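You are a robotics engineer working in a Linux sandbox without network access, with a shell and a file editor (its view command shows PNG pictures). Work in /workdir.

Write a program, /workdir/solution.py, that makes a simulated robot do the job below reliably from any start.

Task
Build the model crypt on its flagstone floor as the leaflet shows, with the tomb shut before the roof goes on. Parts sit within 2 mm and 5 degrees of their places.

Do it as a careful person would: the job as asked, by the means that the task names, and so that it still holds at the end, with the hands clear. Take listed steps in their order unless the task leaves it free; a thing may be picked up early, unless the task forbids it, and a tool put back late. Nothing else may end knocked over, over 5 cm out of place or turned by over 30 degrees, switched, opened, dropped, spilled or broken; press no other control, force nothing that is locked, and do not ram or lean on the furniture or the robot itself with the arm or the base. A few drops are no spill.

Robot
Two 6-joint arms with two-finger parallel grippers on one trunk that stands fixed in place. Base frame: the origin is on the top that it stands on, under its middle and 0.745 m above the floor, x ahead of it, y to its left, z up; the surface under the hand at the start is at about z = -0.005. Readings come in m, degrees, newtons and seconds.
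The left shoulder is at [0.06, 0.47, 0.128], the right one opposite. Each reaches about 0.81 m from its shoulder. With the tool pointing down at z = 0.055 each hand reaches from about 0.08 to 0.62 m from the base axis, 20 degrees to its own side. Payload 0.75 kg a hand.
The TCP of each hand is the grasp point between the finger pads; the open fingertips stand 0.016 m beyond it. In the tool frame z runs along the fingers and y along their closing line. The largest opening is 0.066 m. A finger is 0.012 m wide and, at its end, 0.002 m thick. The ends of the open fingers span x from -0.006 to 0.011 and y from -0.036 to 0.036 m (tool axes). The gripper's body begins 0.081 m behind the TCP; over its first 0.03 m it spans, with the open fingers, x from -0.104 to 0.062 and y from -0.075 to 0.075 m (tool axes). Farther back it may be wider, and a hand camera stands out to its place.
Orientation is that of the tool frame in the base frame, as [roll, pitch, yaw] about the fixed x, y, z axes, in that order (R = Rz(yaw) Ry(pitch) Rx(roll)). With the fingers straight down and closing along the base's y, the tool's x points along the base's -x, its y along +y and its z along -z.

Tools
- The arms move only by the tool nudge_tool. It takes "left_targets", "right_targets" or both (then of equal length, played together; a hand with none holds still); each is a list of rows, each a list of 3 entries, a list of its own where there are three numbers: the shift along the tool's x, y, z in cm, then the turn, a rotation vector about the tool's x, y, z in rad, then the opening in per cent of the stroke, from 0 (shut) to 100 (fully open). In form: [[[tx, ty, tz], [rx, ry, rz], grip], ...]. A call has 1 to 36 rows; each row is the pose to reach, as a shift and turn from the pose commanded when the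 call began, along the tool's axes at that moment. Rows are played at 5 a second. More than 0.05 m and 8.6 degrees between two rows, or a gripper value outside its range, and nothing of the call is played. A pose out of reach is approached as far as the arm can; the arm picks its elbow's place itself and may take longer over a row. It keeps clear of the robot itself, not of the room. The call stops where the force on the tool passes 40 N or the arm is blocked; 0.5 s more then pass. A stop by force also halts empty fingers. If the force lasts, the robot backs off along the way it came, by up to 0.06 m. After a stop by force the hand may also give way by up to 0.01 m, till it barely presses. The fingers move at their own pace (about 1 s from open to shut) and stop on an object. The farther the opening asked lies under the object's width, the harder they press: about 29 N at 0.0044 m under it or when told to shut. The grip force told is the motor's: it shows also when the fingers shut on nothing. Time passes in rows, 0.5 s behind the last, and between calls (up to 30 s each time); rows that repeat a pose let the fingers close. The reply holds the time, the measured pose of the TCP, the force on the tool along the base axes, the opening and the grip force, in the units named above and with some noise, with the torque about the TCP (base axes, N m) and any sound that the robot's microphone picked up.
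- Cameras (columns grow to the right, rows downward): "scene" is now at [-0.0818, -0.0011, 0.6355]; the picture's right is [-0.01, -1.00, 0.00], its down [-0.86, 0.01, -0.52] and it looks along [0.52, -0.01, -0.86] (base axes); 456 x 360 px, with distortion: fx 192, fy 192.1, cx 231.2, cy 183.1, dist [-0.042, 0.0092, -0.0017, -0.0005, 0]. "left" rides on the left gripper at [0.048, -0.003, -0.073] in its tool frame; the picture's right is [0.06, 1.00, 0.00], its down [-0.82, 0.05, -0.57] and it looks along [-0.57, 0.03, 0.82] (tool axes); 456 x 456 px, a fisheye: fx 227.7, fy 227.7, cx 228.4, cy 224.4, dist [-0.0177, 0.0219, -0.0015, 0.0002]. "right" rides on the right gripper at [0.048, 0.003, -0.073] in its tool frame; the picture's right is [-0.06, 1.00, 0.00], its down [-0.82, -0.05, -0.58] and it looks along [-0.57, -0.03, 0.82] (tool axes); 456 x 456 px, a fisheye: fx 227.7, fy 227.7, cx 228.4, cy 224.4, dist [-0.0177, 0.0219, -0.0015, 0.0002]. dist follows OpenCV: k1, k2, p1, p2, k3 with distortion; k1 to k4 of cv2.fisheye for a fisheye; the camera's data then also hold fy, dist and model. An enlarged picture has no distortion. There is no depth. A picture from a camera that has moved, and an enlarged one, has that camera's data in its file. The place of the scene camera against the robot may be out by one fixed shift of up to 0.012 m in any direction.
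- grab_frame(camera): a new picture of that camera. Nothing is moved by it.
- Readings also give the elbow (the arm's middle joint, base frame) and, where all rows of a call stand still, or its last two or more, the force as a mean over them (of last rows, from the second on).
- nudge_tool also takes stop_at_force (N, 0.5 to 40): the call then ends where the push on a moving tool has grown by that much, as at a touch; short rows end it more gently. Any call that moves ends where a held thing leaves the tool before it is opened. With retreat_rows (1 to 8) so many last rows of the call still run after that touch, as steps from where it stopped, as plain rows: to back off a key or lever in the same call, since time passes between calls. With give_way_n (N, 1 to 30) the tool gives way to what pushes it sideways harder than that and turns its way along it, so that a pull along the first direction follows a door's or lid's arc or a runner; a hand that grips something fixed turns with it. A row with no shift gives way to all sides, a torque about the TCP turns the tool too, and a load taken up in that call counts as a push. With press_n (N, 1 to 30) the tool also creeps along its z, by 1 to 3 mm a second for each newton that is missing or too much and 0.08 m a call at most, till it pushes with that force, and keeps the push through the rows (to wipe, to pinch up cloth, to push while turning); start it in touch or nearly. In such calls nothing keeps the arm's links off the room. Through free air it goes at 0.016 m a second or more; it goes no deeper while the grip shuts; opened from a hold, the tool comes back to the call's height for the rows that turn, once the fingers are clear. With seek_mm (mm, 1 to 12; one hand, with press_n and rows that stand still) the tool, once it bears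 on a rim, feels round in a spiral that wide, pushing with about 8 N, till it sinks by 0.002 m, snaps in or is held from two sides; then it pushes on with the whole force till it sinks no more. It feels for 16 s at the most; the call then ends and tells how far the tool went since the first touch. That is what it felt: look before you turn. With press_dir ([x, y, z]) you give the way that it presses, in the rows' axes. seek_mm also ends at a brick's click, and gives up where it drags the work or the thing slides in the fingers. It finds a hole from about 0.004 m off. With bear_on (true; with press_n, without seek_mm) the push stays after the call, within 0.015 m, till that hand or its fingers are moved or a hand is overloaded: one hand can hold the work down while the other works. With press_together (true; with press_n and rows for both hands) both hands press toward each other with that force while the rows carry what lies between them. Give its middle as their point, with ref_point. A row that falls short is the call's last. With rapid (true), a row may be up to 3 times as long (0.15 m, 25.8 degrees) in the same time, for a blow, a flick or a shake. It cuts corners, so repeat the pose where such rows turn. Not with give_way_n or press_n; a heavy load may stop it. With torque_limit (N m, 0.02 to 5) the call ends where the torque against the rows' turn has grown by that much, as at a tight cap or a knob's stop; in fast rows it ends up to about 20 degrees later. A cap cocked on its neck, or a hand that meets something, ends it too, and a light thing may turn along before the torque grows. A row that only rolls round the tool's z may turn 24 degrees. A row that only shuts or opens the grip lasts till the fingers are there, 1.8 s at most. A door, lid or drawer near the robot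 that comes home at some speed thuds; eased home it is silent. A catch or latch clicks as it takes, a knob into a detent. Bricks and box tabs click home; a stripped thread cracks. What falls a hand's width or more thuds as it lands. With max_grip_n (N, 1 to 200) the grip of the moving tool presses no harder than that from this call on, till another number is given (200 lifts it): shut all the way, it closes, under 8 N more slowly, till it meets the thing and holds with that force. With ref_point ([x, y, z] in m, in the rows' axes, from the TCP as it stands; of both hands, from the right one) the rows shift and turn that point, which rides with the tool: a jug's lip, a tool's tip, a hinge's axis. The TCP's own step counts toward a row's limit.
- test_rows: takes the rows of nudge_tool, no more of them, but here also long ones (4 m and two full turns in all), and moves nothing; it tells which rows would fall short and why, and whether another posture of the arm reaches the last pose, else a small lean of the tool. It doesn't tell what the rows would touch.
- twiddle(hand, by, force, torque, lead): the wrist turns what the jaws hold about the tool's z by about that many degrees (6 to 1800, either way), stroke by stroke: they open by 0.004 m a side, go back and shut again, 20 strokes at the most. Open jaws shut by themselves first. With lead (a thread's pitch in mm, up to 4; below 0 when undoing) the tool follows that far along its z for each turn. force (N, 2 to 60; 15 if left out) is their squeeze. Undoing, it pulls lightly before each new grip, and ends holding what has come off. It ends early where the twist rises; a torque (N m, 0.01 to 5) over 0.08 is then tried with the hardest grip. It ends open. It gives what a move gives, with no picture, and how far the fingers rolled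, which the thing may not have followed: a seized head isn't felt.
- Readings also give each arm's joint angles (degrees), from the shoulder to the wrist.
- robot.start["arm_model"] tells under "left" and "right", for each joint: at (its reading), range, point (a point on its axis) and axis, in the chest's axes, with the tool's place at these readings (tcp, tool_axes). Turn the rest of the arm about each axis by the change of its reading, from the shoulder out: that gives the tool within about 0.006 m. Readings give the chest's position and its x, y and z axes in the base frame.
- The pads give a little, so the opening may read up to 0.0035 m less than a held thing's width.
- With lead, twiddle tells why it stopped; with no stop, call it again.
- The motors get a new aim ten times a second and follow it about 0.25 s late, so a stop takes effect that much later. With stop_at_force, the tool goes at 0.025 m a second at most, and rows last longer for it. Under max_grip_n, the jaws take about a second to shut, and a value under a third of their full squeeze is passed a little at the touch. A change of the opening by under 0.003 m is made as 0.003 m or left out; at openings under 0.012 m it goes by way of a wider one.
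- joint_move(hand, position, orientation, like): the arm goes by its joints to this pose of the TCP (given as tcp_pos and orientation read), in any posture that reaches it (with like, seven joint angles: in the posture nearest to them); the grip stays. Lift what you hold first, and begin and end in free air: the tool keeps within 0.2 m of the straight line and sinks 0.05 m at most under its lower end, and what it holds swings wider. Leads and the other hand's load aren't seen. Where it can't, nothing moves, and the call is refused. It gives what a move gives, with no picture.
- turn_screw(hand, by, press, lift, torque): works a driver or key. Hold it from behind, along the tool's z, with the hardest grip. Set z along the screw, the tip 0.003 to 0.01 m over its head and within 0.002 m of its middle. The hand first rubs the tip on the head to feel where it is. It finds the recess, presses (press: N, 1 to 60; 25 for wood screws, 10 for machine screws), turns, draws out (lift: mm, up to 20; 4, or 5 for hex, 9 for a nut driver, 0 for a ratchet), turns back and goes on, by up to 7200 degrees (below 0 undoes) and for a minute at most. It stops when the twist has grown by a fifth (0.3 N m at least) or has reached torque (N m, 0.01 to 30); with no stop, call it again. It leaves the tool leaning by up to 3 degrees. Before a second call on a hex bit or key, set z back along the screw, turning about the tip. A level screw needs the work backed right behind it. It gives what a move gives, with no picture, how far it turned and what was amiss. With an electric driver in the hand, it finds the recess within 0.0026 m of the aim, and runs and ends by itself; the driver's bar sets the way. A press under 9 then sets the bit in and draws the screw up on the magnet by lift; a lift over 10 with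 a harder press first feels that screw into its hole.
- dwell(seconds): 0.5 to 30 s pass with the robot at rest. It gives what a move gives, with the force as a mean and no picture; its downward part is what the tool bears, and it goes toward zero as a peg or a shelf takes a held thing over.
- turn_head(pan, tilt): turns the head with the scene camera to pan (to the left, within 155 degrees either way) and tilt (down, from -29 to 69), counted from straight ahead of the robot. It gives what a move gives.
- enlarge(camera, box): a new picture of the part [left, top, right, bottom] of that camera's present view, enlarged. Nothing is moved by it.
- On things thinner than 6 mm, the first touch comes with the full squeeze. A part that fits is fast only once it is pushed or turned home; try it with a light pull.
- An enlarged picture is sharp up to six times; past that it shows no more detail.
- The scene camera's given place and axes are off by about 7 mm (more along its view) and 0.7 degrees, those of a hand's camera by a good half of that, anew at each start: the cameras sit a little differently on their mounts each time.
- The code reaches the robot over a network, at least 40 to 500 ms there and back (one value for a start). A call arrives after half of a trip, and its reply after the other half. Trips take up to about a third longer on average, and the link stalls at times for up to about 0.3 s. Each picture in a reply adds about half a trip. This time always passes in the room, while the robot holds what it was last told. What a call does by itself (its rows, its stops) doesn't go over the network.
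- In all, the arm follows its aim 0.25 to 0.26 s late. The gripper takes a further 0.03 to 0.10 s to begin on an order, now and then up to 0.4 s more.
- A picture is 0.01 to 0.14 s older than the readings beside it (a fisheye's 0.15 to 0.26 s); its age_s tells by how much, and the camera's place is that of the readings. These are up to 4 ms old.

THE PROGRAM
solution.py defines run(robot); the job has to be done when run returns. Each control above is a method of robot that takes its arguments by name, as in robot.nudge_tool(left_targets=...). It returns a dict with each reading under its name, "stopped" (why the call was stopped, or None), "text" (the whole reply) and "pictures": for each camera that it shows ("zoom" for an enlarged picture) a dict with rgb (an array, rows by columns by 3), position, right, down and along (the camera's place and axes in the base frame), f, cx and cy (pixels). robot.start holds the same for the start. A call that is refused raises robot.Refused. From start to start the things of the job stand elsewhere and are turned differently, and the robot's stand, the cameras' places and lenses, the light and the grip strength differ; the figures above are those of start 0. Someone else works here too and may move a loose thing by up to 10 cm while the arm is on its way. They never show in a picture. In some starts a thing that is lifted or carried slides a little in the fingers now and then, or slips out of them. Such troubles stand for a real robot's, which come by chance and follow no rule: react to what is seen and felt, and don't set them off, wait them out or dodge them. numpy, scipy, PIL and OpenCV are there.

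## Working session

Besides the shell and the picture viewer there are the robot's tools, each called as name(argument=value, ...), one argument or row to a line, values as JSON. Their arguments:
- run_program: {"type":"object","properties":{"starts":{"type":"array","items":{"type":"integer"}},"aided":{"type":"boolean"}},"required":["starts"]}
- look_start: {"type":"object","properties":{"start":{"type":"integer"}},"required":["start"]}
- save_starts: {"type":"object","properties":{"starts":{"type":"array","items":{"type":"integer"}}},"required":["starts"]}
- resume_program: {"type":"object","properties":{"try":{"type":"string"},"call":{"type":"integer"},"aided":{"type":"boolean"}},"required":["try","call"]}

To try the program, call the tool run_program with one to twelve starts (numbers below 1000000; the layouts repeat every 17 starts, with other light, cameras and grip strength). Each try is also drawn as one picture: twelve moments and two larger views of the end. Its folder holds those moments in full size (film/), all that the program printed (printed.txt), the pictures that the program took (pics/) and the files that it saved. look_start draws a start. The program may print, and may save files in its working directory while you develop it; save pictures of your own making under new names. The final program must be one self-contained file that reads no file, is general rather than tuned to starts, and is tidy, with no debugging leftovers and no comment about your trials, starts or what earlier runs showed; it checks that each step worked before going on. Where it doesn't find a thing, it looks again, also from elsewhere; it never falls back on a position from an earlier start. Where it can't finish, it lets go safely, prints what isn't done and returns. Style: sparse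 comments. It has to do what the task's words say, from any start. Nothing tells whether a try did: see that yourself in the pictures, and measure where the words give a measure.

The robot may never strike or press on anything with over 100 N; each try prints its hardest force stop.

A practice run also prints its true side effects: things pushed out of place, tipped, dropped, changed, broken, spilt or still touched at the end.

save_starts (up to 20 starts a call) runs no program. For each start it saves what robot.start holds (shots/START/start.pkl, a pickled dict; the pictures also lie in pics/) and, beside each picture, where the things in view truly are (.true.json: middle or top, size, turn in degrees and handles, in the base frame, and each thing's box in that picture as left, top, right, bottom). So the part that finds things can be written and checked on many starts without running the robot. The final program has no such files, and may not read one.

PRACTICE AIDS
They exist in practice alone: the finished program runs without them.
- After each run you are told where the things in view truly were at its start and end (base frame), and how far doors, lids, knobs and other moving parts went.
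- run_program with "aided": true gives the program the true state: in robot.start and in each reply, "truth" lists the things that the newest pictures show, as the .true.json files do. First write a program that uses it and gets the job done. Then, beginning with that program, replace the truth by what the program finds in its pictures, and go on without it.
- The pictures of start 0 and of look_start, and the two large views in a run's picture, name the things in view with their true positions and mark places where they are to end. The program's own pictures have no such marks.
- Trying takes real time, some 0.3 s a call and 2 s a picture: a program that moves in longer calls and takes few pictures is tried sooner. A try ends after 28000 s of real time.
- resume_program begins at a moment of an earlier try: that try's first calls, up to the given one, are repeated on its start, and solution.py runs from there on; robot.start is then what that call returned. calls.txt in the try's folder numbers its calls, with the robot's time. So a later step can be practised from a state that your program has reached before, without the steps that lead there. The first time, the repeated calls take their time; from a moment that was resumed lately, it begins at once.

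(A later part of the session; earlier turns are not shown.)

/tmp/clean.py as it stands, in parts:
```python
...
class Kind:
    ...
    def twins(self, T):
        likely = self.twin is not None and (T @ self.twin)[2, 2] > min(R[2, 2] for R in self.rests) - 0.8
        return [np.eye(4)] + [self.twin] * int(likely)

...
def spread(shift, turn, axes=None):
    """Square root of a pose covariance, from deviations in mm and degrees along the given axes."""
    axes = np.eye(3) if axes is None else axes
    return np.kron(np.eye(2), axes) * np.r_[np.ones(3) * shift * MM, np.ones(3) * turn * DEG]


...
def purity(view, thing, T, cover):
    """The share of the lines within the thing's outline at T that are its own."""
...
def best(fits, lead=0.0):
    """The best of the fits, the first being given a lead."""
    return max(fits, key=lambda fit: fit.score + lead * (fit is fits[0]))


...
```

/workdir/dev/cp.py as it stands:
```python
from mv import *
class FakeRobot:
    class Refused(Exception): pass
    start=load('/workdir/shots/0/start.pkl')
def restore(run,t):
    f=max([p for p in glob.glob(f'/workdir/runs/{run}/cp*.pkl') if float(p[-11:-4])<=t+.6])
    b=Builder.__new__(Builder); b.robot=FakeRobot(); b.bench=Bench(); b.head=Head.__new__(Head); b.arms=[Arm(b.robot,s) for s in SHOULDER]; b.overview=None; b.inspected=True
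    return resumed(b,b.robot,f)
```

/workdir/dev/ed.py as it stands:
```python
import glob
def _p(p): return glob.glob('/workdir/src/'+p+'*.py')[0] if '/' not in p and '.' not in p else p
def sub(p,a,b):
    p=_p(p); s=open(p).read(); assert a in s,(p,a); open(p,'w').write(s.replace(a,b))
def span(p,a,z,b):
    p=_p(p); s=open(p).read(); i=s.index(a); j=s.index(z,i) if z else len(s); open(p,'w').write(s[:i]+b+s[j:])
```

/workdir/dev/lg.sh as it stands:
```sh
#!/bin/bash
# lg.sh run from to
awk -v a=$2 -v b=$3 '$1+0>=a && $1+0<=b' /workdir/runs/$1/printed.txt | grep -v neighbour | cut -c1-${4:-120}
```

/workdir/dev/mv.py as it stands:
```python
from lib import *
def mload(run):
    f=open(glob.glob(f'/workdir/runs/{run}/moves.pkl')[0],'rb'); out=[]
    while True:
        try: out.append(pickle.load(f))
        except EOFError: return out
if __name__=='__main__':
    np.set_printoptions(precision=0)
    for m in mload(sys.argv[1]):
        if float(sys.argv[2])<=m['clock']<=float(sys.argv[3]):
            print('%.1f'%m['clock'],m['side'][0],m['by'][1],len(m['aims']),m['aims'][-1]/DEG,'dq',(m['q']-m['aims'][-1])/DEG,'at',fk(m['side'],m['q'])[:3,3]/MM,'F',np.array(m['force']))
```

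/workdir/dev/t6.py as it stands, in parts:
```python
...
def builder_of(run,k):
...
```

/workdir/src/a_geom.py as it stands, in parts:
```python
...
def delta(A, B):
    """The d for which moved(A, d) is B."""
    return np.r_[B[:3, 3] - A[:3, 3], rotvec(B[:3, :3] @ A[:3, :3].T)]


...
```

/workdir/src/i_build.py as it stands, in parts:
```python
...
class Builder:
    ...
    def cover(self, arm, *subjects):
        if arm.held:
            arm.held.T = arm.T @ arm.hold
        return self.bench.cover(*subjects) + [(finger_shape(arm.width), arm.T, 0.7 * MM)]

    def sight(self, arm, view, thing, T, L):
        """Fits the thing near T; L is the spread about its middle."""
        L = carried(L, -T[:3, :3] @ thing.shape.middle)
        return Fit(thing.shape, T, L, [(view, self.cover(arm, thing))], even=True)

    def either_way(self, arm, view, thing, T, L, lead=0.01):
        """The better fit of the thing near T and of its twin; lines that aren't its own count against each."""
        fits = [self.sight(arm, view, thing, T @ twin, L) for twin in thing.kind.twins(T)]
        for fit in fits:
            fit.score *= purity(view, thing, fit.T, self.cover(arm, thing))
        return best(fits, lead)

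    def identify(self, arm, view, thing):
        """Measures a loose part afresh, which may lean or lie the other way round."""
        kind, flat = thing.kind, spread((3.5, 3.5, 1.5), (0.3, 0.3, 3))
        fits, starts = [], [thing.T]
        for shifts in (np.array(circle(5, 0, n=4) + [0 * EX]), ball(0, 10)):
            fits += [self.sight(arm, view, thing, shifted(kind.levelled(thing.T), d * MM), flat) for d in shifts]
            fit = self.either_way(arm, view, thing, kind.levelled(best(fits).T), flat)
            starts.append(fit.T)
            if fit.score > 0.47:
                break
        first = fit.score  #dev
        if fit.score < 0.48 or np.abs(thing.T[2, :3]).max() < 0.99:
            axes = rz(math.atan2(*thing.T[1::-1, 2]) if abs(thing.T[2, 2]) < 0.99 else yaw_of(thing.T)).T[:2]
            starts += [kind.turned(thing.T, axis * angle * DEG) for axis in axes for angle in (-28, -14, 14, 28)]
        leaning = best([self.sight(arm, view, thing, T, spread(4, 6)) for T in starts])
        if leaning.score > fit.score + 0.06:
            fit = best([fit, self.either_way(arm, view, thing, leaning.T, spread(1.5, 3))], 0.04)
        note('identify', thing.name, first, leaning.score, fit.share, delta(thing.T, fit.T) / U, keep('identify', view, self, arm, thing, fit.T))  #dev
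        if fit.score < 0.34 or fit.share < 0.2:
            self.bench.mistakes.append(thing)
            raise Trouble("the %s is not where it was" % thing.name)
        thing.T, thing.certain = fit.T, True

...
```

```bash
cd /workdir; cat src/e_fit.py src/d_parts2.py; cat dev/t6.py
```

```text
# ---------------------------------------------------------------- fitting shapes to edges

def spread(shift, turn, axes=None):
    """Square root of a pose covariance, from deviations in mm and degrees along the given axes."""
    axes = np.eye(3) if axes is None else axes
    return np.kron(np.eye(2), axes) * np.r_[np.ones(3) * shift * MM, np.ones(3) * turn * DEG]


def carried(L, arm):
    """The spread L of a rigid motion, taken at a point that lies arm away."""
    return np.r_[L[:3] + np.cross(L[3:].T, arm).T, L[3:]]


def root(C):
    w, v = np.linalg.eigh(C)
    return v * np.sqrt(np.maximum(w, 0))


def compact(L):
    return root(L @ L.T)


def covered(eye, pts, cover):
    """Which points are hidden by the cover, a list of shapes with their poses and margins."""
    hidden = np.zeros(len(pts), bool)
    if len(pts):
        axis = unit(pts.mean(0) - eye)
        cone = math.acos(min((unit(pts - eye) @ axis).min(), 1))
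        for shape, T, grow in cover:
            d = apply(T, shape.middle) - eye
            far = math.sqrt(d @ d)
            if d @ axis > far * math.cos(cone + math.asin(min(1.1 * shape.radius / far, 1))):
                hidden |= shape.hides((eye - T[:3, 3]) @ T[:3, :3], (pts - T[:3, 3]) @ T[:3, :3], grow)
    return hidden


def purity(view, thing, T, cover):
    """The share of the lines within the thing's outline at T that are its own."""
    eye, shape = view.T[:3, 3], thing.shape
    pixel = norm(apply(T, shape.middle) - eye) / view.f
    marks = apply(T, shape.seen(apply(inv(T), eye), 2 * pixel)[:, PLACE])
    drawn, (uv, weight) = view.project(marks), view.lines
    near = np.all((uv > drawn.min(0) - 3) & (uv < drawn.max(0) + 3), 1)
    gap, nearest = cKDTree(drawn).query(uv[near])
    rays = unit(view.rays(uv[near]))
    own, inside = gap < 1.5 + 0.6 * MM / pixel, covered(eye, eye + 2 * rays, [(shape, T, 0)])
    weight = weight[near] * ~covered(eye, eye + rays * norm(marks[nearest] - eye)[:, None], cover)
    return min((weight @ own + 5) / (weight @ (own | inside) + 5) / thing.kind.drawn, 1)


class Edges:
    """The edges that a picture shows across the visible marks of a shape at the pose T."""

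    def __init__(self, view, shape, T, reach, cover=(), count=500):
        eye = view.T[:3, 3]
        pixel = norm(apply(T, shape.middle) - eye) / view.f
        m = shape.seen(apply(inv(T), eye), max(3 * pixel, shape.radius / 60))
        pts = apply(T, m[:, PLACE])
        uv = view.project(pts)
        along = view.project(pts + m[:, TANGENT] @ T[:3, :3].T * pixel) - uv
        keep = view.holds(uv, 3) & ((pts - eye) @ view.T[:3, 2] > 0.02) & (norm(along) > 0.12)
        keep[keep] = ~covered(eye, pts[keep], cover)
        self.share = keep.sum() / max(len(m), 1)
        keep = thinned(np.flatnonzero(keep), count)
        self.n, self.reach = len(keep), reach
        self.marks, self.uv, pts, along = m[keep], uv[keep], pts[keep], along[keep]
        self.weight, along = np.minimum(norm(along), 1), unit(along)
        self.normal = np.c_[-along[:, 1], along[:, 0]]
        p = (pts - eye) @ view.T[:3, :3]
        g = np.c_[self.normal, -np.sum(self.normal * p[:, :2], 1) / p[:, 2]] * view.f / p[:, 2:] @ view.T[:3, :3].T
        self.J = np.c_[g, np.cross(pts - T[:3, 3], g)]
        dark = np.sign(np.sum(g * (self.marks[:, DARK] @ T[:3, :3].T), 1))
        self.at, self.strength = self.scan(view, along, dark)

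    def scan(self, view, along, dark):
        """How far from each mark the strongest edges lie, and how strong they are."""
        s = np.arange(-self.reach - 2, self.reach + 3)
        grid = self.uv[:, None, None] + s[:, None] * self.normal[:, None, None]
        rows = sample(view.soft, grid + np.array([-1.5, 0, 1.5])[:, None, None] * along[:, None, None])
        profile = rows.mean(1)
        slope = (profile[:, 2:] - profile[:, :-2]) / 2
        power = norm(slope)
        lengthwise = norm(rows[:, 2, 2:-2] - rows[:, 0, 2:-2]) / 3
        a, b, c = power[:, :-2], power[:, 1:-1], power[:, 2:]
        peak = (b > a) & (b >= c) & (slope[:, 1:-1].sum(2) * dark[:, None] <= 0)
        faint = view.grain + profile[:, 2:-2].mean(2) / 80
        strength = peak * b ** 2 / (b ** 2 + faint ** 2 + 3 * lengthwise ** 2) * (0.7 + 0.3 * b / (b + 15))
        halo = cv2.dilate(np.ascontiguousarray(b), np.ones((1, 9))) if self.n else b
        strength *= np.minimum(1, 4 * b / (halo + 1e-6))
        where = s[2:-2] + (a - c) / np.minimum(2 * (a - 2 * b + c), -1e-6) * peak
        top = np.argsort(-strength, 1)[:, :3 + self.reach // 3]
        return np.take_along_axis(where, top, 1), np.take_along_axis(strength, top, 1)

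    def even_out(self):
        """Gives more weight to the few marks that alone tell something about the pose."""
        leverage = np.sum(self.J @ np.linalg.pinv(self.J.T * self.weight @ self.J, 1e-9) * self.J, 1)
        weight = self.weight * np.clip(leverage / np.median(leverage), 0.7, 8)
        self.weight = weight * self.weight.sum() / weight.sum()
        return self

    def support(self, d, blur):
        return self.strength * np.exp(-0.5 * ((self.at - (self.J @ d)[:, None]) / blur) ** 2)

    def scores(self, D, blur):
        s = np.arange(-2 * self.reach - 1, 2 * self.reach + 2, dtype=np.float32) / 2
        table = (self.strength[..., None] * np.exp(-0.5 * ((self.at[..., None] - s) / blur) ** 2)).max(1)
        table[:, [0, -1]] = 0
        column = np.clip(2 * (self.J @ D) + len(s) // 2 + 0.5, 0, len(s) - 1).astype(int)
        return self.weight @ np.take_along_axis(table, column, 1)

    def equations(self, d, blur):
        w = self.support(d, blur)
        total = w.sum(1)
        aim = (w * self.at).sum(1) / (total + 1e-9)
        JW = self.J.T * self.weight * total / (total + 0.25)
        return JW @ self.J, JW @ aim


class Fit:
    """The pose near T, within the spread L, at which a shape's edges lie best on those of the pictures.

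    sights lists pairs of a view and what covers it. share is the part of the edges that is in sight, and score
    the part of those that was found; sureness leaves out the fine joints, which also match one stone farther on.
    """

    PULL = 0.004

    def __init__(self, shape, T, L, sights, search=True, even=False):
        self.shape, self.T, self.L, self.sights, self.even = shape, T, L, sights, even
        self.score, self.sureness, self.share, self.n = 0.0, 0.0, 0.0, 0
        self.x, self.found, self.edges, self.hits = np.zeros(L.shape[1]), [], None, None
        if search and self.gather(4, 300):
            self.search()
        self.refine()

    def gather(self, reach, count):
        T = moved(self.T, self.L @ self.x)
        found = [Edges(view, self.shape, T, reach, cover, count) for view, cover in self.sights]
        self.found = [e.even_out() if self.even else e for e in found if e.n >= 8]
        return self.found

    @property
    def total(self):
        return sum(e.weight.sum() for e in self.found)

    def support(self, y):
        return sum(e.weight @ e.support(self.L @ (y - self.x), 1.0).max(1) for e in self.found) / self.total

    def settle(self, y, blurs):
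        L, x = self.L, self.x
        for blur in blurs:
            H, b = map(sum, zip(*[e.equations(L @ (y - x), blur) for e in self.found]))
            H, b = L.T @ H @ L / (2 * blur) ** 2, L.T @ b / (2 * blur) ** 2
            y = np.linalg.solve(H + np.eye(len(x)), b + H @ x)
        return y, H + np.eye(len(x))

    def fittest(self, Y, blur, metric):
        """Up to 20 of the columns of Y that match best and differ from each other."""
        value = sum(e.scores(self.L @ (Y - self.x[:, None]), blur) for e in self.found) / self.total
        Y = Y[:, np.argsort(self.PULL * np.sum(Y * Y, 0) - value)[:300]]
        Z, elite = Y.T @ root(metric), []
        free = np.ones(len(Z), bool)
        while free.any() and len(elite) < 20:
            elite.append(np.argmax(free))
            free &= norm(Z - Z[elite[-1]]) > 0.8 * blur
        return Y[:, elite]

    def search(self):
        L, size, rng = self.L, len(self.x), np.random.default_rng(0)
        width = np.eye(size)
        for _ in range(2):
            doubt = max(np.percentile(norm(e.J @ L @ width), 85) for e in self.found)
            if doubt < 1.2 or not self.gather(int(min(3 * doubt + 3, 60)), 300):
                return
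            Y = self.x[:, None] + 1.2 * width @ rng.normal(size=(size, 1200))
            Y[:, 0] = self.x
            metric = sum((e.J @ L).T @ (e.J @ L) for e in self.found) / sum(e.n for e in self.found)
            for blur in np.geomspace(np.clip(doubt / 3, 1.5, 5), 1.2, 4):
                top = self.fittest(Y, blur, metric)
                jitter = root(inv(4 * np.eye(size) + metric * 3 / blur ** 2))
                Y = np.c_[top, np.repeat(top, 30, 1) + jitter @ rng.normal(size=(size, 30 * top.shape[1]))]
            self.x = max((self.settle(y, (2, 1.5, 1.2, 1))[0] for y in top.T[:8]),
                         key=lambda y: self.support(y) - self.PULL * y @ y)
            width = root(inv(np.eye(size) + metric * 40 / doubt ** 2))

    def refine(self):
        for blurs in ((2, 1.5, 1.2, 1), (1, 0.8, 0.7, 0.7)):
            if not self.gather(5, 700):
                return
            y, H = self.settle(self.x, blurs)
            self.hits = self.found[0].support(self.L @ (y - self.x), 1.0).max(1)
            score, self.x = self.support(y), y
        self.T, self.L = moved(self.T, self.L @ self.x), self.L @ root(inv(H))
        self.score, self.edges = score, self.found[0]
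        self.n, self.share = sum(e.n for e in self.found), max(e.share for e in self.found)
        bold = self.edges.weight * (self.edges.marks[:, STYLE] != FINE)
        self.sureness = (bold @ self.hits + 8) / (bold.sum() + 20)


def best(fits, lead=0.0):
    """The best of the fits, the first being given a lead."""
    return max(fits, key=lambda fit: fit.score + lead * (fit is fits[0]))


UP = np.eye(3)
ON_SIDE, ON_END, ON_TOP = rx(math.pi / 2), ry(math.pi / 2), rx(math.pi)


class Kind:
    """A sort of thing.

    fold: how often it repeats in a turn about z. rests: how it can lie. twin: a pose that looks much alike.
    holds: where fingers can pinch it, as axis, point and width in mm, the best first.
    hollows: sockets and slots as x, y, half length, half width and bottom in mm.
    drawn: the share of its lines that its shape has.
    """

    def __init__(self, name, shape, count, fold, rests=(UP,), holds=(), twin=None, hollows=None, drawn=0.9):
        self.name, self.shape, self.count, self.fold, self.drawn = name, shape, count, fold, drawn
        self.rests, self.holds, self.twin, self.hollows = rests, holds, twin, hollows
        self.turns = np.array([pose(R=rz(2 * math.pi * k / fold)) for k in range(fold)])

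    def spun(self, R, step):
        """R turned about the vertical in steps of so many degrees, as far as that makes a difference."""
        return [rz(yaw * DEG) @ R for yaw in np.arange(0, 360 / (self.fold if abs(R[2, 2]) > 0.99 else 1), step)]

    def twins(self, T):
        likely = self.twin is not None and (T @ self.twin)[2, 2] > min(R[2, 2] for R in self.rests) - 0.8
        return [np.eye(4)] + [self.twin] * int(likely)

    def levelled(self, T):
        """T turned about the thing's middle until it stands or lies flat."""
        ups = [e * axis for axis in UP for e in SIDES] + [unit(T[2, :3] * (1, 1, 0))] * (self.fold == ROUND)
        up = T[:3, :3] @ max(ups, key=lambda u: T[2, :3] @ u)
        return self.turned(T, unit(np.cross(up, EZ)) * math.acos(min(up[2], 1)))

    def turned(self, T, turn):
        return pose(apply(T, self.shape.middle), rot(turn) @ T[:3, :3]) @ pose(-self.shape.middle)

    def nearest(self, T, like):
        """Of the poses that are the same as T, the one nearest to like."""
        return max(T @ self.turns, key=lambda X: np.sum(X[:3, :3] * like[:3, :3]))


SOCKETS = list(itertools.product((-80, 0, 80), (-40, 40)))
RACK_SOCKETS = list(itertools.product((-52, 0, 52), (-27.5, 27.5)))
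RACK_SLOTS = [(0, -50), (0, 0), (0, 50)]
ROUND = 24

FLOOR = Kind("floor", floor_shape(), 1, 1, twin=pose(R=rz(math.pi)), hollows=[(*at, 8, 8, -7) for at in SOCKETS])
LEAFLET = Kind("leaflet", leaflet_shape(), 1, 1)
PILLAR_RACK = Kind("pillar rack", rack_shape((156, 100), (12, 12), RACK_SOCKETS), 1, 2,
                   hollows=[(*at, 11, 11, 7) for at in RACK_SOCKETS])
WALL_RACK = Kind("wall rack", rack_shape((96, 145), (69.5, 11.5), RACK_SLOTS, FINE), 2, 2,
                 hollows=[(*at, 41, 12, 6) for at in RACK_SLOTS])
TOMB = Kind("tomb", tomb_shape(), 1, 2, (UP, ON_END, ON_SIDE, ON_TOP), [(EX, (0, 0, 12), 26), (EY, (0, 0, 12), 46)],
            pose((0, 0, 0.02), ON_TOP), drawn=0.75)
LID = Kind("lid", lid_shape(), 1, 2, (UP, ON_END, ON_SIDE, ON_TOP), [(EX, (0, 0, 12), 28), (EY, (0, 0, 12), 48)],
           drawn=0.95)
WELL = Kind("well", well_shape(), 1, ROUND, (UP, ON_SIDE, ON_TOP), [(EY, (0, 0, 13), 32)], pose((0, 0, 0.022), ON_TOP))
PILLAR = Kind("pillar", pillar_shape(), 6, 4, (ON_SIDE, UP), [(EY, (0, 0, z), 20) for z in (37, 27, 47)],
              pose((0, 0, 0.056), ON_TOP))
WALL = Kind("wall", wall_shape(gap=21), 6, 2, (UP, ON_SIDE, ON_END),
            [(EY, (x, 0, 45), 10) for x in (0, -16, 16)]
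            + [(e * EZ, (x, 0, 27), 54) for x in (0, -14, 14) for e in SIDES], pose((0, 0, 0.054), ON_TOP), drawn=0.55)
ROOF = Kind("roof", roof_shape(), 1, 2, holds=[(EX, (0, 0, 18), 22), (EY, (0, 0, 18), 22)],
            twin=pose(R=rz(math.pi / 2)), hollows=[(0, y, 31, 9, 6) for y in (-40, 40)])
BATTLEMENT = Kind("battlement", battlement_shape(), 2, 2, (UP, ON_SIDE, ON_TOP, ON_END),
                  [(EY, (0, 0, 13), 12), (EX, (0, 0, 13), 56)], drawn=0.65)
BRAZIER = Kind("brazier", brazier_shape(), 2, ROUND, (UP, ON_SIDE),
               [(EY, (0, 0, 14), 21.5), (EY, (0, 0, 8), 20.5), (EY, (0, 0, 4), 20.5)], drawn=0.35)
PARTS = (ROOF, WALL, BATTLEMENT, TOMB, LID, WELL, BRAZIER, PILLAR)
TRUNK, HAND_BODY = trunk_shape(), hand_shape()
WALL_SHAPES = {name: wall_shape(opening) for name, opening in OPENINGS.items()}


class Thing:
    """A thing at the pose T. goal is set while it sits in its place; certain, once it was seen from close by."""

    def __init__(self, kind, T):
        self.kind, self.shape, self.name, self.T = kind, kind.shape, kind.name, T
        self.score, self.goal, self.tries, self.certain = 0.0, None, 0, False

    @property
    def middle(self):
        return apply(self.T, self.shape.middle)


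class Goal:
    """A part's place on the floor, and how far above it the part first engages.

    hosts: the places that guide it. locks: the places whose parts can't come out once it is in.
    """

    def __init__(self, name, at, entry, hosts=(), turn=0):
        self.name, self.entry, self.hosts, self.locks = name, entry * MM, hosts, list(hosts)
        self.T = pose(np.multiply(at, MM), rz(turn * DEG))


def leaflet_steps():
    """The floor's x runs from the tomb to the well, and its doorstep is at -y."""
    tomb = Goal("tomb", (-40, 0, -4), 4.3)
    pillars = {at: Goal("pillar", (*at, 0), 7.3) for at in SOCKETS}

    def around(*at):
        return [goal for socket, goal in pillars.items() if math.dist(socket, at) < 60]

    def wall(name, x, y):
        return Goal(name + " wall", (x, y, 0), 56, around(x, y), 0 if y else 90)

    walls = [[wall("plain", -40, 40), wall("window", 40, 40)],
             [wall("window", -80, 0), wall("plain", 80, 0)],
             [wall("barred", -40, -40), wall("door", 40, -40)]]
    lid, roof = Goal("lid", (-40, 0, 9), 7, [tomb]), Goal("roof", (-40, 0, 56), 7, around(-40, 0))
    roof.locks += [tomb, lid] + [pair[0] for pair in walls]
    return [[tomb, Goal("well", (40, 0, -4), 4.3)], [lid], list(pillars.values()), *walls, [roof],
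            [Goal("battlement", (-40, y, 62), 4, [roof]) for y in (-40, 40)],
            [Goal("brazier", (80, y, 56), 7, around(80, y)) for y in (-40, 40)]]


STEPS = leaflet_steps()
GOALS = sum(STEPS, [])
from cp import *
from kv import *
import lib
lib.keep=lambda *a: ''
def builder_of(run,k):
    d=kload(run,k); b=Builder.__new__(Builder); b.bench=Bench(); b.robot=FakeRobot(); b.arms=[Arm(b.robot,s) for s in SHOULDER]; lib.DEV['b']=b
    b.bench.mat,b.bench.mat_half=d['mat']; s=None
    for n,T,sub,pl in d['things']:
        t=Thing(KINDS.get(n,WALL),T); t.name,t.shape,t.goal=n,shape_of(n),pl or None; b.bench.things.append(t)
        if sub: s=t
    for t in b.bench.built[1:]: t.goal=min([g for g in GOALS if g.name==t.name],key=lambda g:norm((b.bench.floor.T@g.T-t.T)[:3,3]))
    class A: held=None; T=d['tool']; width=d['width']
    return b,A,d['v'],s,d
if __name__=='__main__':
  for run in sys.argv[1:]:
    for l in open(f'/workdir/runs/{run}/printed.txt'):
        if ' identify ' in l and float(l.split('[')[0].split()[-3])<.5:
            print('OLD',l.strip()); b,A,v,s,d=builder_of(run,int(l.split()[-1][1:])); t0=time.time()
            try: b.identify(A,v,s)
            except Trouble as e: print(e)
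```

```bash
cd /workdir/dev; ./lg.sh 039_start129 660 1010 200 | grep -v '  seated\|side left\|side right\|side head\|  crypt\|  hold\| follow \|glance\|  lower\|  hover' | cut -c1-200 | head -110; grep -n "Looking again\|slipped\|Not done" ../runs/039_start129/printed.txt | cut -c1-200
```

```text
661 identify plain wall 0.57 0.63 0.90 [-1.6 4.7 -3.5 4.3 2.4 1.4] k78
666   down 0 0.55 [-0.7 1.0 0.1 -0.0 0.6 0.1] [-0.6 -0.6 1.4 0.1 0.3 0.2]
669   grip 8.90 [-1.1 0.3 0.0 0.0 -0.3 -0.1]
671 MISHAP plain wall [339.1 -184.6 154.4]
679 recheck floor 0.59 [0.2 0.4 -0.3 -0.1 0.3 0.1]
679 gone window wall 0.21 0.86
679 survey k79 {'wall': 1} []
724 confirm wall 0.56 [349.6 -235.1 37.0]
760 INSPECT [] k84
760 LEG left plain wall to [-40.0 40.0 0.0] 0.83 [30.0 30.2]
770 identify plain wall 0.63 0.63 1.00 [1.7 -1.8 1.1 -0.2 0.0 0.3] k85
774   down 0 0.54 [-0.3 0.2 0.2 0.1 -0.0 -0.1] [0.6 -0.3 -0.4 -0.2 0.3 0.2]
777   grip 8.90 [0.7 -0.8 -0.3 -0.4 0.2 0.0]
791   seat 51.31 51.15 [-1.5 0.4 51.1 -0.1 0.3 -0.0]
793   seat 41.09 40.67 [-0.6 0.4 40.6 1.7 0.3 0.4]
800   seat 11.34 11.25 [0.2 0.6 11.2 -0.9 0.1 0.1]
804   seat 0.07 -0.07 [0.6 -0.2 -0.1 0.5 -0.3 -0.2]
806 INSERTED plain wall 1
811 LEG left window wall to [40.0 40.0 0.0] 0.16 [9.6 10.5]
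817 identify window wall 0.66 0.67 0.92 [-1.2 -0.2 0.2 -0.6 0.6 0.0] k97
821   down 0 0.62 [0.4 -1.2 -0.3 -0.6 -0.0 0.1] [-0.1 0.8 0.0 0.1 0.2 -0.1]
823   grip 8.90 [-1.5 0.6 0.6 -0.3 -0.8 -0.2]
835   seat 49.45 49.28 [-1.0 1.3 49.3 0.1 0.3 -0.5]
842   seat 19.89 19.80 [-0.5 0.6 19.8 0.3 0.1 0.4]
847   seat 0.13 0.04 [0.2 0.5 0.0 -0.1 -0.1 -0.1]
849 INSERTED window wall 1
854 LEG right window wall to None 9.72 [41.3 40.0]
868 identify window wall 0.43 0.66 0.87 [-1.1 5.1 -2.2 1.1 0.3 -0.2] k107
868 LEG right window wall to None 11.15 [61.8 60.0]
883 identify window wall 0.36 0.69 0.93 [0.1 -4.7 2.9 -1.2 0.3 0.3] k108
892   down 2 0.61 [0.0 0.7 -0.5 0.1 -0.1 -0.0] [-0.2 -0.7 0.2 -0.2 -0.2 -0.1]
894   grip 8.90 [0.1 0.3 1.4 0.2 0.3 -0.0]
920 LEG right window wall to [-80.0 0.0 0.0] 0.91 [29.7 30.5]
928 identify window wall 0.66 0.68 1.00 [-1.4 -1.2 -0.5 -0.6 0.3 -0.3] k110
932   down 0 0.57 [0.3 0.1 0.3 0.0 -0.2 0.1] [0.9 0.2 -1.1 0.1 -0.2 0.2]
934   grip 9.20 [1.4 -0.2 -0.8 -0.0 0.0 0.2]
944   seat 48.73 48.28 [-0.6 -0.4 48.2 -0.4 1.4 0.5]
951   seat 21.27 21.05 [-0.4 -0.9 21.0 -0.4 -0.1 0.2]
957   seat -0.78 -1.00 [0.1 -0.1 -1.0 0.4 0.1 -0.2]
960 INSERTED window wall 1
964 LEG right plain wall to None 9.78 [47.3 50.0]
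974 identify plain wall 0.24 0.29 0.81 [-3.4 10.8 11.9 -1.6 -26.5 6.0] k120
986 recheck floor 0.58 [0.2 0.5 -0.4 0.2 0.1 -0.0]
986 gone door wall 0.14 0.87
986 gone wall rack 0.22 0.83
986 gone battlement 0.13 1.00
986 gone plain wall 0.06 1.00
986 survey k121 {'wall': 1, 'wall rack': 1} []
20:Looking again: mishap
21:The tomb slipped out.
51:Looking again: mishap
52:The well slipped out.
60:Looking again: the well is not where it was
241:Looking again: mishap
242:The plain wall slipped out.
384:Looking again: the plain wall is not where it was
572:Looking again: mishap
573:The barred wall slipped out.
```

```bash
cd /workdir/dev; rm -f ../pics/a.png; python3 kv.py 039_start129 1.0 3 107 108 109 110 120 83 && ls -la ../pics/a.png; python3 mv.py 039_start129 850 990 | cut -c1-200 | head -60
```

```text
-rw-r--r-- 1 agent agent 1943453 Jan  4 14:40 ../pics/a.png
850.1 l release 1 [-64.  38.  60.   8.  72. -58.] dq [-0.  1.  0. -0.  1.  0.] at [326. -21.  76.] F [-2.  5.  0.]
851.6 l release 3 [-64.  38.  60.   8.  72. -58.] dq [-0.  1.  0. -0.  0.  0.] at [326. -23.  76.] F [ 2. -5.  1.]
854.0 l travel 8 [-64.  36.  53.   7.  80. -57.] dq [ 0.  2.  1.  0.  0. -0.] at [325. -24. 124.] F [-0.  2. -3.]
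864.4 l travel 24 [  1. -11. 102.  -1.  87.  89.] dq [-0.  1.  0.  0. -0. -0.] at [372. 468. 220.] F [ 5. -1.  2.]
867.6 r travel 12 [ 14.   2. 119.  47.  67. -98.] dq [-1.  0. -0. -0.  0. -0.] at [ 346. -267.  117.] F [0. 0. 3.]
882.9 r travel 35 [  4.   8. 129.  69.  72.  56.] dq [ 0.  0. -0. -0.  0.  0.] at [ 346. -271.  105.] F [ 1. -0.  2.]
889.5 r travel 8 [  4.  12. 129.  69.  71.  53.] dq [ 0.  0. -0. -1.  0.  0.] at [ 346. -275.   83.] F [ 2. -0.  3.]
890.6 r hover 2 [  4.  12. 129.  69.  70.  53.] dq [-0.  0. -0. -0.  0.  0.] at [ 345. -275.   79.] F [ 1. -1.  3.]
892.0 r pick 3 [  4.  14. 129.  70.  70.  51.] dq [-0.  0.  0. -0. -0. -0.] at [ 345. -275.   69.] F [ 1. -1.  2.]
894.0 r pick 4 [  4.  14. 129.  70.  70.  51.] dq [-0.  0.  0. -0. -0.  0.] at [ 345. -275.   69.] F [ 0. -1.  2.]
902.5 r travel 36 [ 55.  -4. 101.  -7.  90.  -7.] dq [-0.  0.  1.  0. -0.  0.] at [ 254. -232.  190.] F [-3. -3. -3.]
909.2 r travel 30 [ 94.  18. 118. -65.  72. -47.] dq [ 0. -0.  0.  1.  0. -0.] at [ 204. -117.   75.] F [-0.  1.  2.]
911.5 r lower 6 [ 94.  19. 118. -65.  71. -46.] dq [ 0.  0.  0.  0.  0. -0.] at [ 206. -118.   66.] F [-0.  0.  3.]
913.5 r lower 6 [ 94.  21. 119. -66.  71. -45.] dq [ 0.  0. -0.  0.  0. -0.] at [ 207. -116.   60.] F [-2.  0.  6.]
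914.8 r lower 3 [ 94.  21. 119. -66.  70. -44.] dq [ 0. -0. -0. -0.  0. -0.] at [ 207. -116.   60.] F [-3.  0.  8.]
915.7 r release 1 [ 94.  20. 118. -66.  71. -44.] dq [-0.  1.  0. -0.  0. -0.] at [ 207. -116.   60.] F [ 1. -1.  1.]
917.4 r release 3 [ 94.  20. 118. -66.  71. -44.] dq [-0.  1.  0.  0.  0. -0.] at [ 207. -116.   59.] F [ 2. -3.  1.]
919.7 r travel 8 [ 94.  13. 116. -63.  74. -52.] dq [ 0.  1.  1.  0. -0.  0.] at [ 205. -118.  103.] F [ 0.  0. -4.]
928.0 r travel 36 [52. 23. 88. 24. 89. 45.] dq [ 0.  0. -0. -1.  0.  0.] at [ 235. -112.  103.] F [0. 1. 3.]
932.0 r travel 9 [52. 26. 91. 25. 84. 43.] dq [-0.  0.  0. -0. -0.  0.] at [ 234. -112.   61.] F [0. 1. 2.]
934.1 r pick 4 [52. 26. 91. 25. 84. 43.] dq [-0.  0.  0. -0. -0.  0.] at [ 234. -112.   61.] F [1. 0. 3.]
940.1 r travel 26 [ 44.  37.  54.  20.  64. 137.] dq [ 0.  1. -1. -0.  1.  0.] at [452.   3. 148.] F [0. 1. 2.]
943.4 r hover 6 [ 45.  39.  53.  19.  65. 138.] dq [ 0.  1. -1. -0.  1.  0.] at [453.   3. 131.] F [-0. -0.  2.]
944.5 r insert 2 [ 45.  38.  54.  20.  65. 137.] dq [ 0.  2. -0. -0.  1.  0.] at [452.   3. 124.] F [9. 9. 2.]
947.1 r lower 3 [ 45.  37.  57.  19.  61. 137.] dq [-0.  2. -0.  0.  0.  0.] at [452.   2. 115.] F [10.  9.  1.]
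948.5 r lower 3 [ 45.  39.  58.  20.  60. 137.] dq [-0.  1. -0.  0.  0. -0.] at [452.   3. 106.] F [2. 2. 3.]
949.8 r lower 3 [ 45.  39.  59.  20.  59. 136.] dq [-0.  1. -0.  0.  1. -0.] at [452.   3.  98.] F [2. 1. 2.]
950.9 r lower 2 [ 45.  39.  60.  20.  58. 137.] dq [-0.  1. -0. -0.  1. -0.] at [452.   2.  97.] F [4. 3. 1.]
953.5 r lower 3 [ 45.  40.  60.  21.  57. 135.] dq [ 0.  0.  0. -0. -0.  0.] at [452.   2.  89.] F [1. 2. 2.]
954.8 r lower 3 [ 45.  40.  61.  21.  56. 135.] dq [ 0.  0.  0. -0. -0.  0.] at [453.   3.  81.] F [0. 2. 3.]
956.1 r lower 3 [ 45.  41.  62.  21.  55. 134.] dq [ 0.  0.  0. -0. -0.  0.] at [453.   3.  75.] F [3. 3. 7.]
957.2 r lower 2 [ 45.  41.  62.  21.  55. 134.] dq [-0.  0.  0.  0. -0.  0.] at [453.   3.  75.] F [-0.  0.  6.]
959.7 r lower 2 [ 45.  41.  62.  21.  55. 135.] dq [-0.  0.  0.  1.  0. -0.] at [453.   3.  75.] F [-3. -4.  5.]
960.6 r release 1 [ 45.  40.  61.  21.  55. 134.] dq [ 0.  1.  0. -0.  0. -0.] at [453.   4.  75.] F [-3. -2. -2.]
962.1 r release 3 [ 45.  40.  61.  21.  55. 134.] dq [-0.  1.  0. -0. -0. -0.] at [454.   4.  75.] F [3. 2. 1.]
964.5 r travel 8 [ 45.  37.  55.  19.  61. 138.] dq [-0.  3.  0.  0.  1. -0.] at [454.   4. 118.] F [ 1.  0. -4.]
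973.5 r travel 16 [ 14.   3. 122.  51.  73.  94.] dq [ 0.  0. -0. -0. -0.  0.] at [ 314. -251.  117.] F [1. 0. 2.]
984.9 r travel 36 [ -1.  -8.  99.   1.  89. -91.] dq [ 0.  1.  1.  0. -0.  1.] at [ 376. -471.  220.] F [-0.  1. -3.]
986.0 r travel 2 [ -2.  -9.  98.   1.  89. -93.] dq [ 0.  1.  1.  0. -0.  1.] at [ 376. -474.  222.] F [ 1.  1. -4.]
```

View /workdir/pics/a.png

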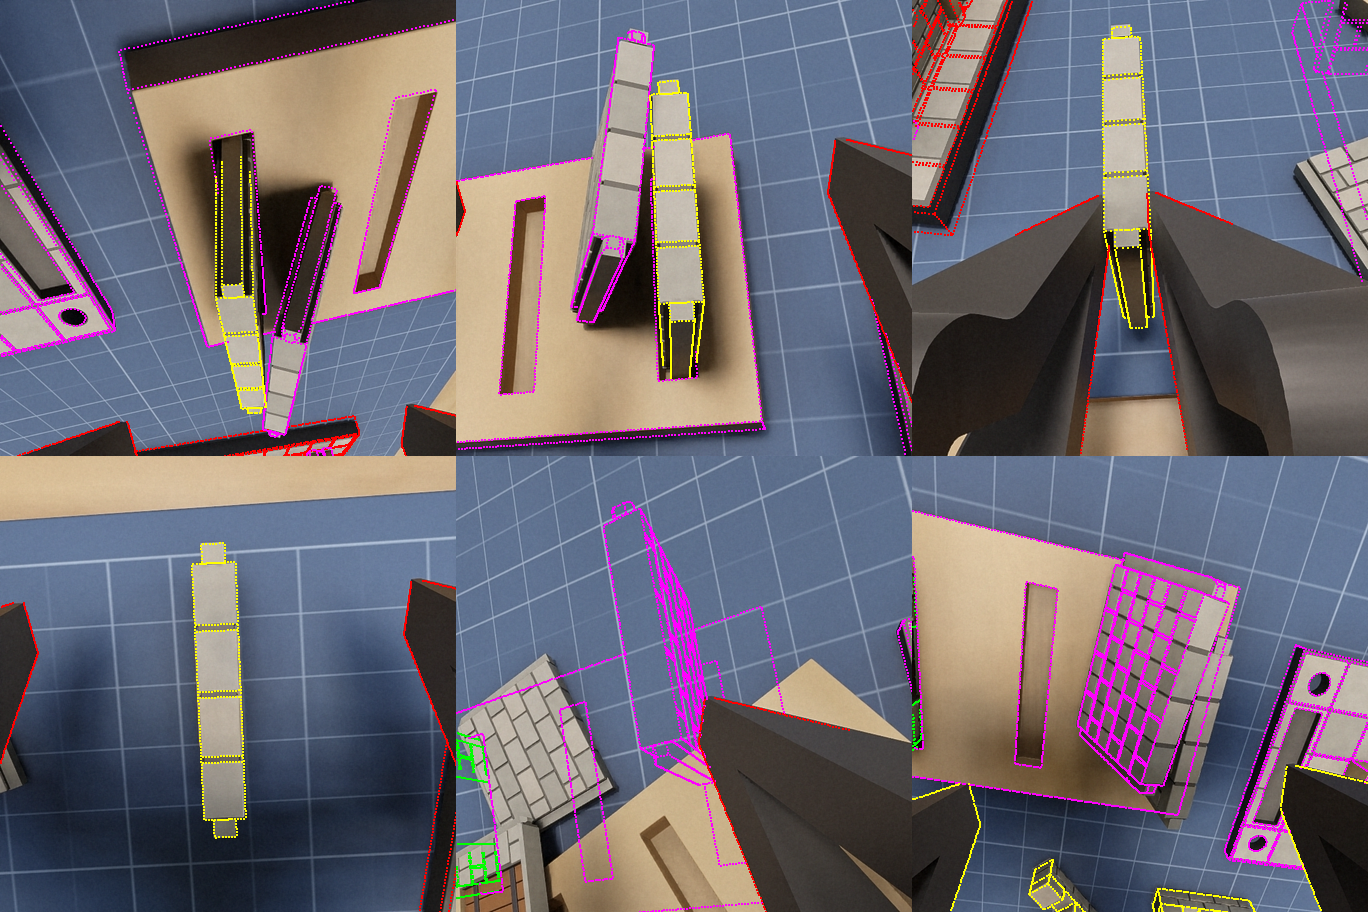

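```bash
cd /workdir/dev; cat > t30.py <<'E'
from t6 import *
for k in (173,179,185,191,197):
    b,A,v,s,d=builder_of('039_start127',k)
    for L in (spread(4,6),spread(2,2)):
        f=b.sight(A,v,s,s.T,L)
        print(k,'prior',round(f.score,2),f.n,round(f.share,2),round(purity(v,s,f.T,b.cover(A,s)),2),delta(s.T,f.T)/U)
E
timeout 300 python3 t30.py; cat lib.py | head -30; cat a 2>/dev/null; sed -n 1,146p ../src/a_geom.py
```

```text
173 prior 0.43 639 1.0 1 [ 0.61 -1.4  -2.49 -0.37 -0.03  0.33]
173 prior 0.43 639 1.0 1 [ 0.55 -1.37 -2.38 -0.31 -0.03  0.37]
179 prior 0.43 638 1.0 1 [ 0.95 -0.82 -0.76 -0.03 -0.17  0.12]
179 prior 0.43 639 1.0 1 [ 0.92 -0.8  -0.7  -0.01 -0.17  0.15]
185 prior 0.42 638 1.0 1 [ 1.92 -0.28  1.85 -0.23 -0.25  0.21]
185 prior 0.42 638 1.0 1 [ 1.91 -0.27  1.81 -0.22 -0.22  0.22]
191 prior 0.43 639 1.0 1 [ 2.3  -0.38  1.55 -0.13 -0.35  0.15]
191 prior 0.43 638 1.0 1 [ 2.28 -0.39  1.52 -0.13 -0.3   0.14]
197 prior 0.66 700 0.89 1 [-0.24 -1.15  0.21  0.11  0.45  0.11]
197 prior 0.66 700 0.89 1 [-0.24 -1.15  0.21  0.1   0.45  0.11]
import os; os.environ["OMP_NUM_THREADS"]=os.environ["OPENBLAS_NUM_THREADS"]="1"
import glob,pickle,sys,time
for _f in sorted(glob.glob('/workdir/src/*.py')): exec(compile(open(_f).read(),_f,'exec'))
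np.set_printoptions(linewidth=200,suppress=True,precision=2)
from mont import mont
def load(p): return pickle.load(open(glob.glob(p)[0],'rb'))
def save(rgb,name='a',s=1):
    if s!=1: rgb=cv2.resize(rgb,None,fx=s,fy=s,interpolation=cv2.INTER_CUBIC if s>1 else cv2.INTER_AREA)
    cv2.imwrite(f'/workdir/pics/{name}.png',rgb[...,::-1] if rgb.ndim==3 else rgb)
def draw(view,items,s=2,cover=(),img=None,crop=None,gain=1):
    im=cv2.resize(np.clip(view.rgb*float(gain),0,255).astype(np.uint8),None,fx=s,fy=s,interpolation=cv2.INTER_CUBIC) if img is None else img
    allp=[]
    for k,(sh,T) in enumerate(items):
        eye=view.T[:3,3]
        m=sh.seen(apply(inv(T),eye),2.5*norm(T[:3,3]-eye)/view.f); pts=apply(T,m[:,:3])
        for o,P,g in cover: pts=pts[~o.hides(apply(inv(P),eye),apply(inv(P),pts),g)]
        uv=(view.project(pts)+.5)*s-.5; allp.append(uv)
        for u,v in uv.round().astype(int):
            if 0<=u<im.shape[1] and 0<=v<im.shape[0]: im[v:v+2,u:u+2]=[(255,0,0),(0,255,0),(255,0,255),(255,255,0)][k%4]
    if crop:
        p=np.concatenate(allp); c=((p.min(0)+p.max(0))/2-crop/2).astype(int); c=np.clip(c,0,np.maximum(np.array(im.shape[1::-1])-crop,0))
        im=im[c[1]:c[1]+crop,c[0]:c[0]+crop]
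    return np.ascontiguousarray(im)
def show(ims,cols,name='a',s=1): mont([np.ascontiguousarray(i[...,::-1]) for i in ims],cols,f'/workdir/pics/{name}.png',s)
def rd(r,h): return pose(r[h+'_tcp_pos'],Rotation.from_euler('xyz',r[h+'_orientation'],degrees=True).as_matrix())
def bundle(build,par,free,obs,iters=(3,2,1.5,1,1,.8),prior=1.5):
    """obs: list of [T,L,sights]; estimates par[free]."""
    import copy
    p0=dict(par)
    for blur in iters:
"""Builds the model crypt.

Things are found by fitting the edges of their shapes to pictures, and each arm is calibrated on the crypt's floor.
Every grasp and insertion is checked with the cameras. After a setback the bench is surveyed afresh, and the next
move is planned from what lies there. Poses are 4 x 4 matrices, in m and rad unless said otherwise.
"""
import collections
import contextlib
import functools
import itertools
import math

import cv2
import numpy as np
from numpy.linalg import inv
from scipy.optimize import linear_sum_assignment
from scipy.spatial import cKDTree
from scipy.spatial.transform import Rotation

MM = 1e-3
DEG = math.pi / 180
EX, EY, EZ = np.eye(3)


class Trouble(Exception):
    """A step did not work out."""


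# ---------------------------------------------------------------- geometry

def rot(v):
    return cv2.Rodrigues(np.asarray(v, float))[0]


def rotvec(R):
    w = np.array([R[2, 1] - R[1, 2], R[0, 2] - R[2, 0], R[1, 0] - R[0, 1]]) / 2
    s, c = math.sqrt(w @ w), (R[0, 0] + R[1, 1] + R[2, 2] - 1) / 2
    if c < -0.99:
        return Rotation.from_matrix(R).as_rotvec()
    return w * (math.atan2(s, c) / s) if s > 1e-12 else w


def rx(a):
    c, s = math.cos(a), math.sin(a)
    return np.array([[1, 0, 0], [0, c, -s], [0, s, c]])


def ry(a):
    c, s = math.cos(a), math.sin(a)
    return np.array([[c, 0, s], [0, 1, 0], [-s, 0, c]])


def rz(a):
    c, s = math.cos(a), math.sin(a)
    return np.array([[c, -s, 0], [s, c, 0], [0, 0, 1]])


def pose(p=(0, 0, 0), R=None):
    T = np.eye(4)
    T[:3, 3] = p
    if R is not None:
        T[:3, :3] = R
    return T


def apply(T, pts):
    return np.asarray(pts) @ T[:3, :3].T + T[:3, 3]


def norm(v):
    return np.sqrt(np.einsum("...i,...i", v, v))


def unit(v):
    return np.asarray(v) / np.maximum(norm(v), 1e-12)[..., None]


def shifted(T, d):
    return T + pose(d) - np.eye(4)


def moved(T, d):
    """T shifted by d[:3] and turned about its own origin by d[3:], both in outer axes."""
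    return pose(T[:3, 3] + d[:3], rot(d[3:]) @ T[:3, :3])


def delta(A, B):
    """The d for which moved(A, d) is B."""
    return np.r_[B[:3, 3] - A[:3, 3], rotvec(B[:3, :3] @ A[:3, :3].T)]


def blend(A, B, t):
    return moved(A, t * delta(A, B))


def wrap(a):
    return (a + math.pi) % (2 * math.pi) - math.pi


def yaw_of(T):
    return math.atan2(T[1, 0], T[0, 0])


# ---------------------------------------------------------------- kinematics

SHOULDER = {"left": np.array([0.06, 0.47, 0.128]), "right": np.array([0.06, -0.47, 0.128])}
UPPER, FORE, HAND = math.hypot(0.05955, 0.3), 0.3, 0.1997
CRANK = math.atan2(0.05955, 0.3)
LIMITS = np.array([[-150, -95, 20, -170, 12, -172], [150, 68, 172, 170, 124, 172]]) * DEG


def chain(side, q):
    """Elbow, wrist and tool pose at the six joint angles q."""
    R = rz(q[0])
    elbow = SHOULDER[side] + UPPER * (R @ ry(q[1] + CRANK))[:, 2]
    R = R @ ry(q[1] + q[2])
    wrist = elbow + FORE * R[:, 2]
    R = R @ rz(q[3]) @ ry(q[4]) @ rz(q[5])
    return elbow, wrist, pose(wrist + HAND * R[:, 2], R)


def fk(side, q):
    return chain(side, q)[2]


def ik(side, T):
    """The joint angles for one tool pose or many. Out of reach, the arm stretches toward the pose."""
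    w = T[..., :3, 3] - HAND * T[..., :3, 2] - SHOULDER[side]
    x, y, z = np.moveaxis(w, -1, 0)
    c = np.clip((norm(w) ** 2 - UPPER ** 2 - FORE ** 2) / (2 * UPPER * FORE), -1, math.cos(11 * DEG))
    bend, waist = np.arccos(c), np.arctan2(y, x)
    slope = bend + np.arctan2(np.hypot(x, y), z) - np.arctan2(FORE * np.sin(bend), UPPER + FORE * c)
    across = np.stack([-np.sin(waist), np.cos(waist), 0 * waist], -1)
    fore = np.stack([np.sin(slope) * np.cos(waist), np.sin(slope) * np.sin(waist), np.cos(slope)], -1)
    M = np.stack([np.cross(across, fore), across, fore], -2) @ T[..., :3, :3]
    return np.stack([waist, slope - bend - CRANK, bend + CRANK, np.arctan2(M[..., 1, 2], M[..., 0, 2]),
                     np.arccos(np.clip(M[..., 2, 2], -1, 1)), np.arctan2(M[..., 2, 1], -M[..., 2, 0])], -1)


def jacobian(side, q):
    elbow, wrist, T = chain(side, q)
    across = rz(q[0])[:, 1]
    fore = rz(q[0]) @ ry(q[1] + q[2])
    axes = np.array([EZ, across, across, fore[:, 2], (fore @ rz(q[3]))[:, 1], T[:3, 2]])
    points = np.array([SHOULDER[side], SHOULDER[side], elbow, wrist, wrist, wrist])
    return np.c_[np.cross(axes, T[:3, 3] - points), axes].T
```

```bash
cd /workdir; cp -r src src_v7; cd dev; cat > t31.py <<'E'
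from t6 import *
import io,contextlib
for p in sorted(glob.glob('/workdir/runs/03[6-9]*/printed.txt')):
    run=p.split('/')[-2]
    for l in open(p):
        if ' identify ' in l and float(l.split('[')[0].split()[-3])<.48:
            k=int(l.split()[-1][1:])
            try: b,A,v,s,d=builder_of(run,k)
            except Exception as e: continue
            T0=s.T
            with contextlib.redirect_stdout(io.StringIO()):
                try: b.identify(A,v,s); r=np.round(delta(T0,s.T)/U).astype(int).tolist()
                except Trouble as e: r='none'
            print(run,k,s.name,r,flush=True)
E
timeout 550 python3 t31.py > /tmp/id_old.txt; wc -l /tmp/id_old.txt
python3 - <<'E'
from ed import *
sub('i','''    def either_way(self, arm, view, thing, T, L, lead=0.01):
        """The better fit of the thing near T and of its twin; lines that aren't its own count against each."""
        fits = [self.sight(arm, view, thing, T @ twin, L) for twin in thing.kind.twins(T)]
        for fit in fits:
            fit.score *= purity(view, thing, fit.T, self.cover(arm, thing))
        return best(fits, lead)
''','''    def strict_sight(self, arm, view, thing, T, L):
        """As sight, but lines that aren't the thing's own count against it."""
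        fit = self.sight(arm, view, thing, T, L)
        fit.score *= purity(view, thing, fit.T, self.cover(arm, thing))
        return fit

    def either_way(self, arm, view, thing, T, L, lead=0.01):
        """The better fit of the thing near T and of its twin."""
        return best([self.strict_sight(arm, view, thing, T @ twin, L) for twin in thing.kind.twins(T)], lead)
''')
sub('i','leaning = best([self.sight(arm','leaning = best([self.strict_sight(arm')
E
```

```text
54 /tmp/id_old.txt
```

```bash
cd /workdir/dev; timeout 550 python3 t31.py > /tmp/id_new.txt; diff /tmp/id_old.txt /tmp/id_new.txt
```

```text
39,42c39,42
< 039_start127 173 roof none
< 039_start127 179 roof none
< 039_start127 185 roof none
< 039_start127 191 roof none
---
> 039_start127 173 roof [1, -1, -3, 0, 0, 0]
> 039_start127 179 roof [1, -1, -1, 0, 0, 0]
> 039_start127 185 roof [2, 0, 2, 0, 0, 0]
> 039_start127 191 roof [2, 0, 2, 0, 0, 0]
```

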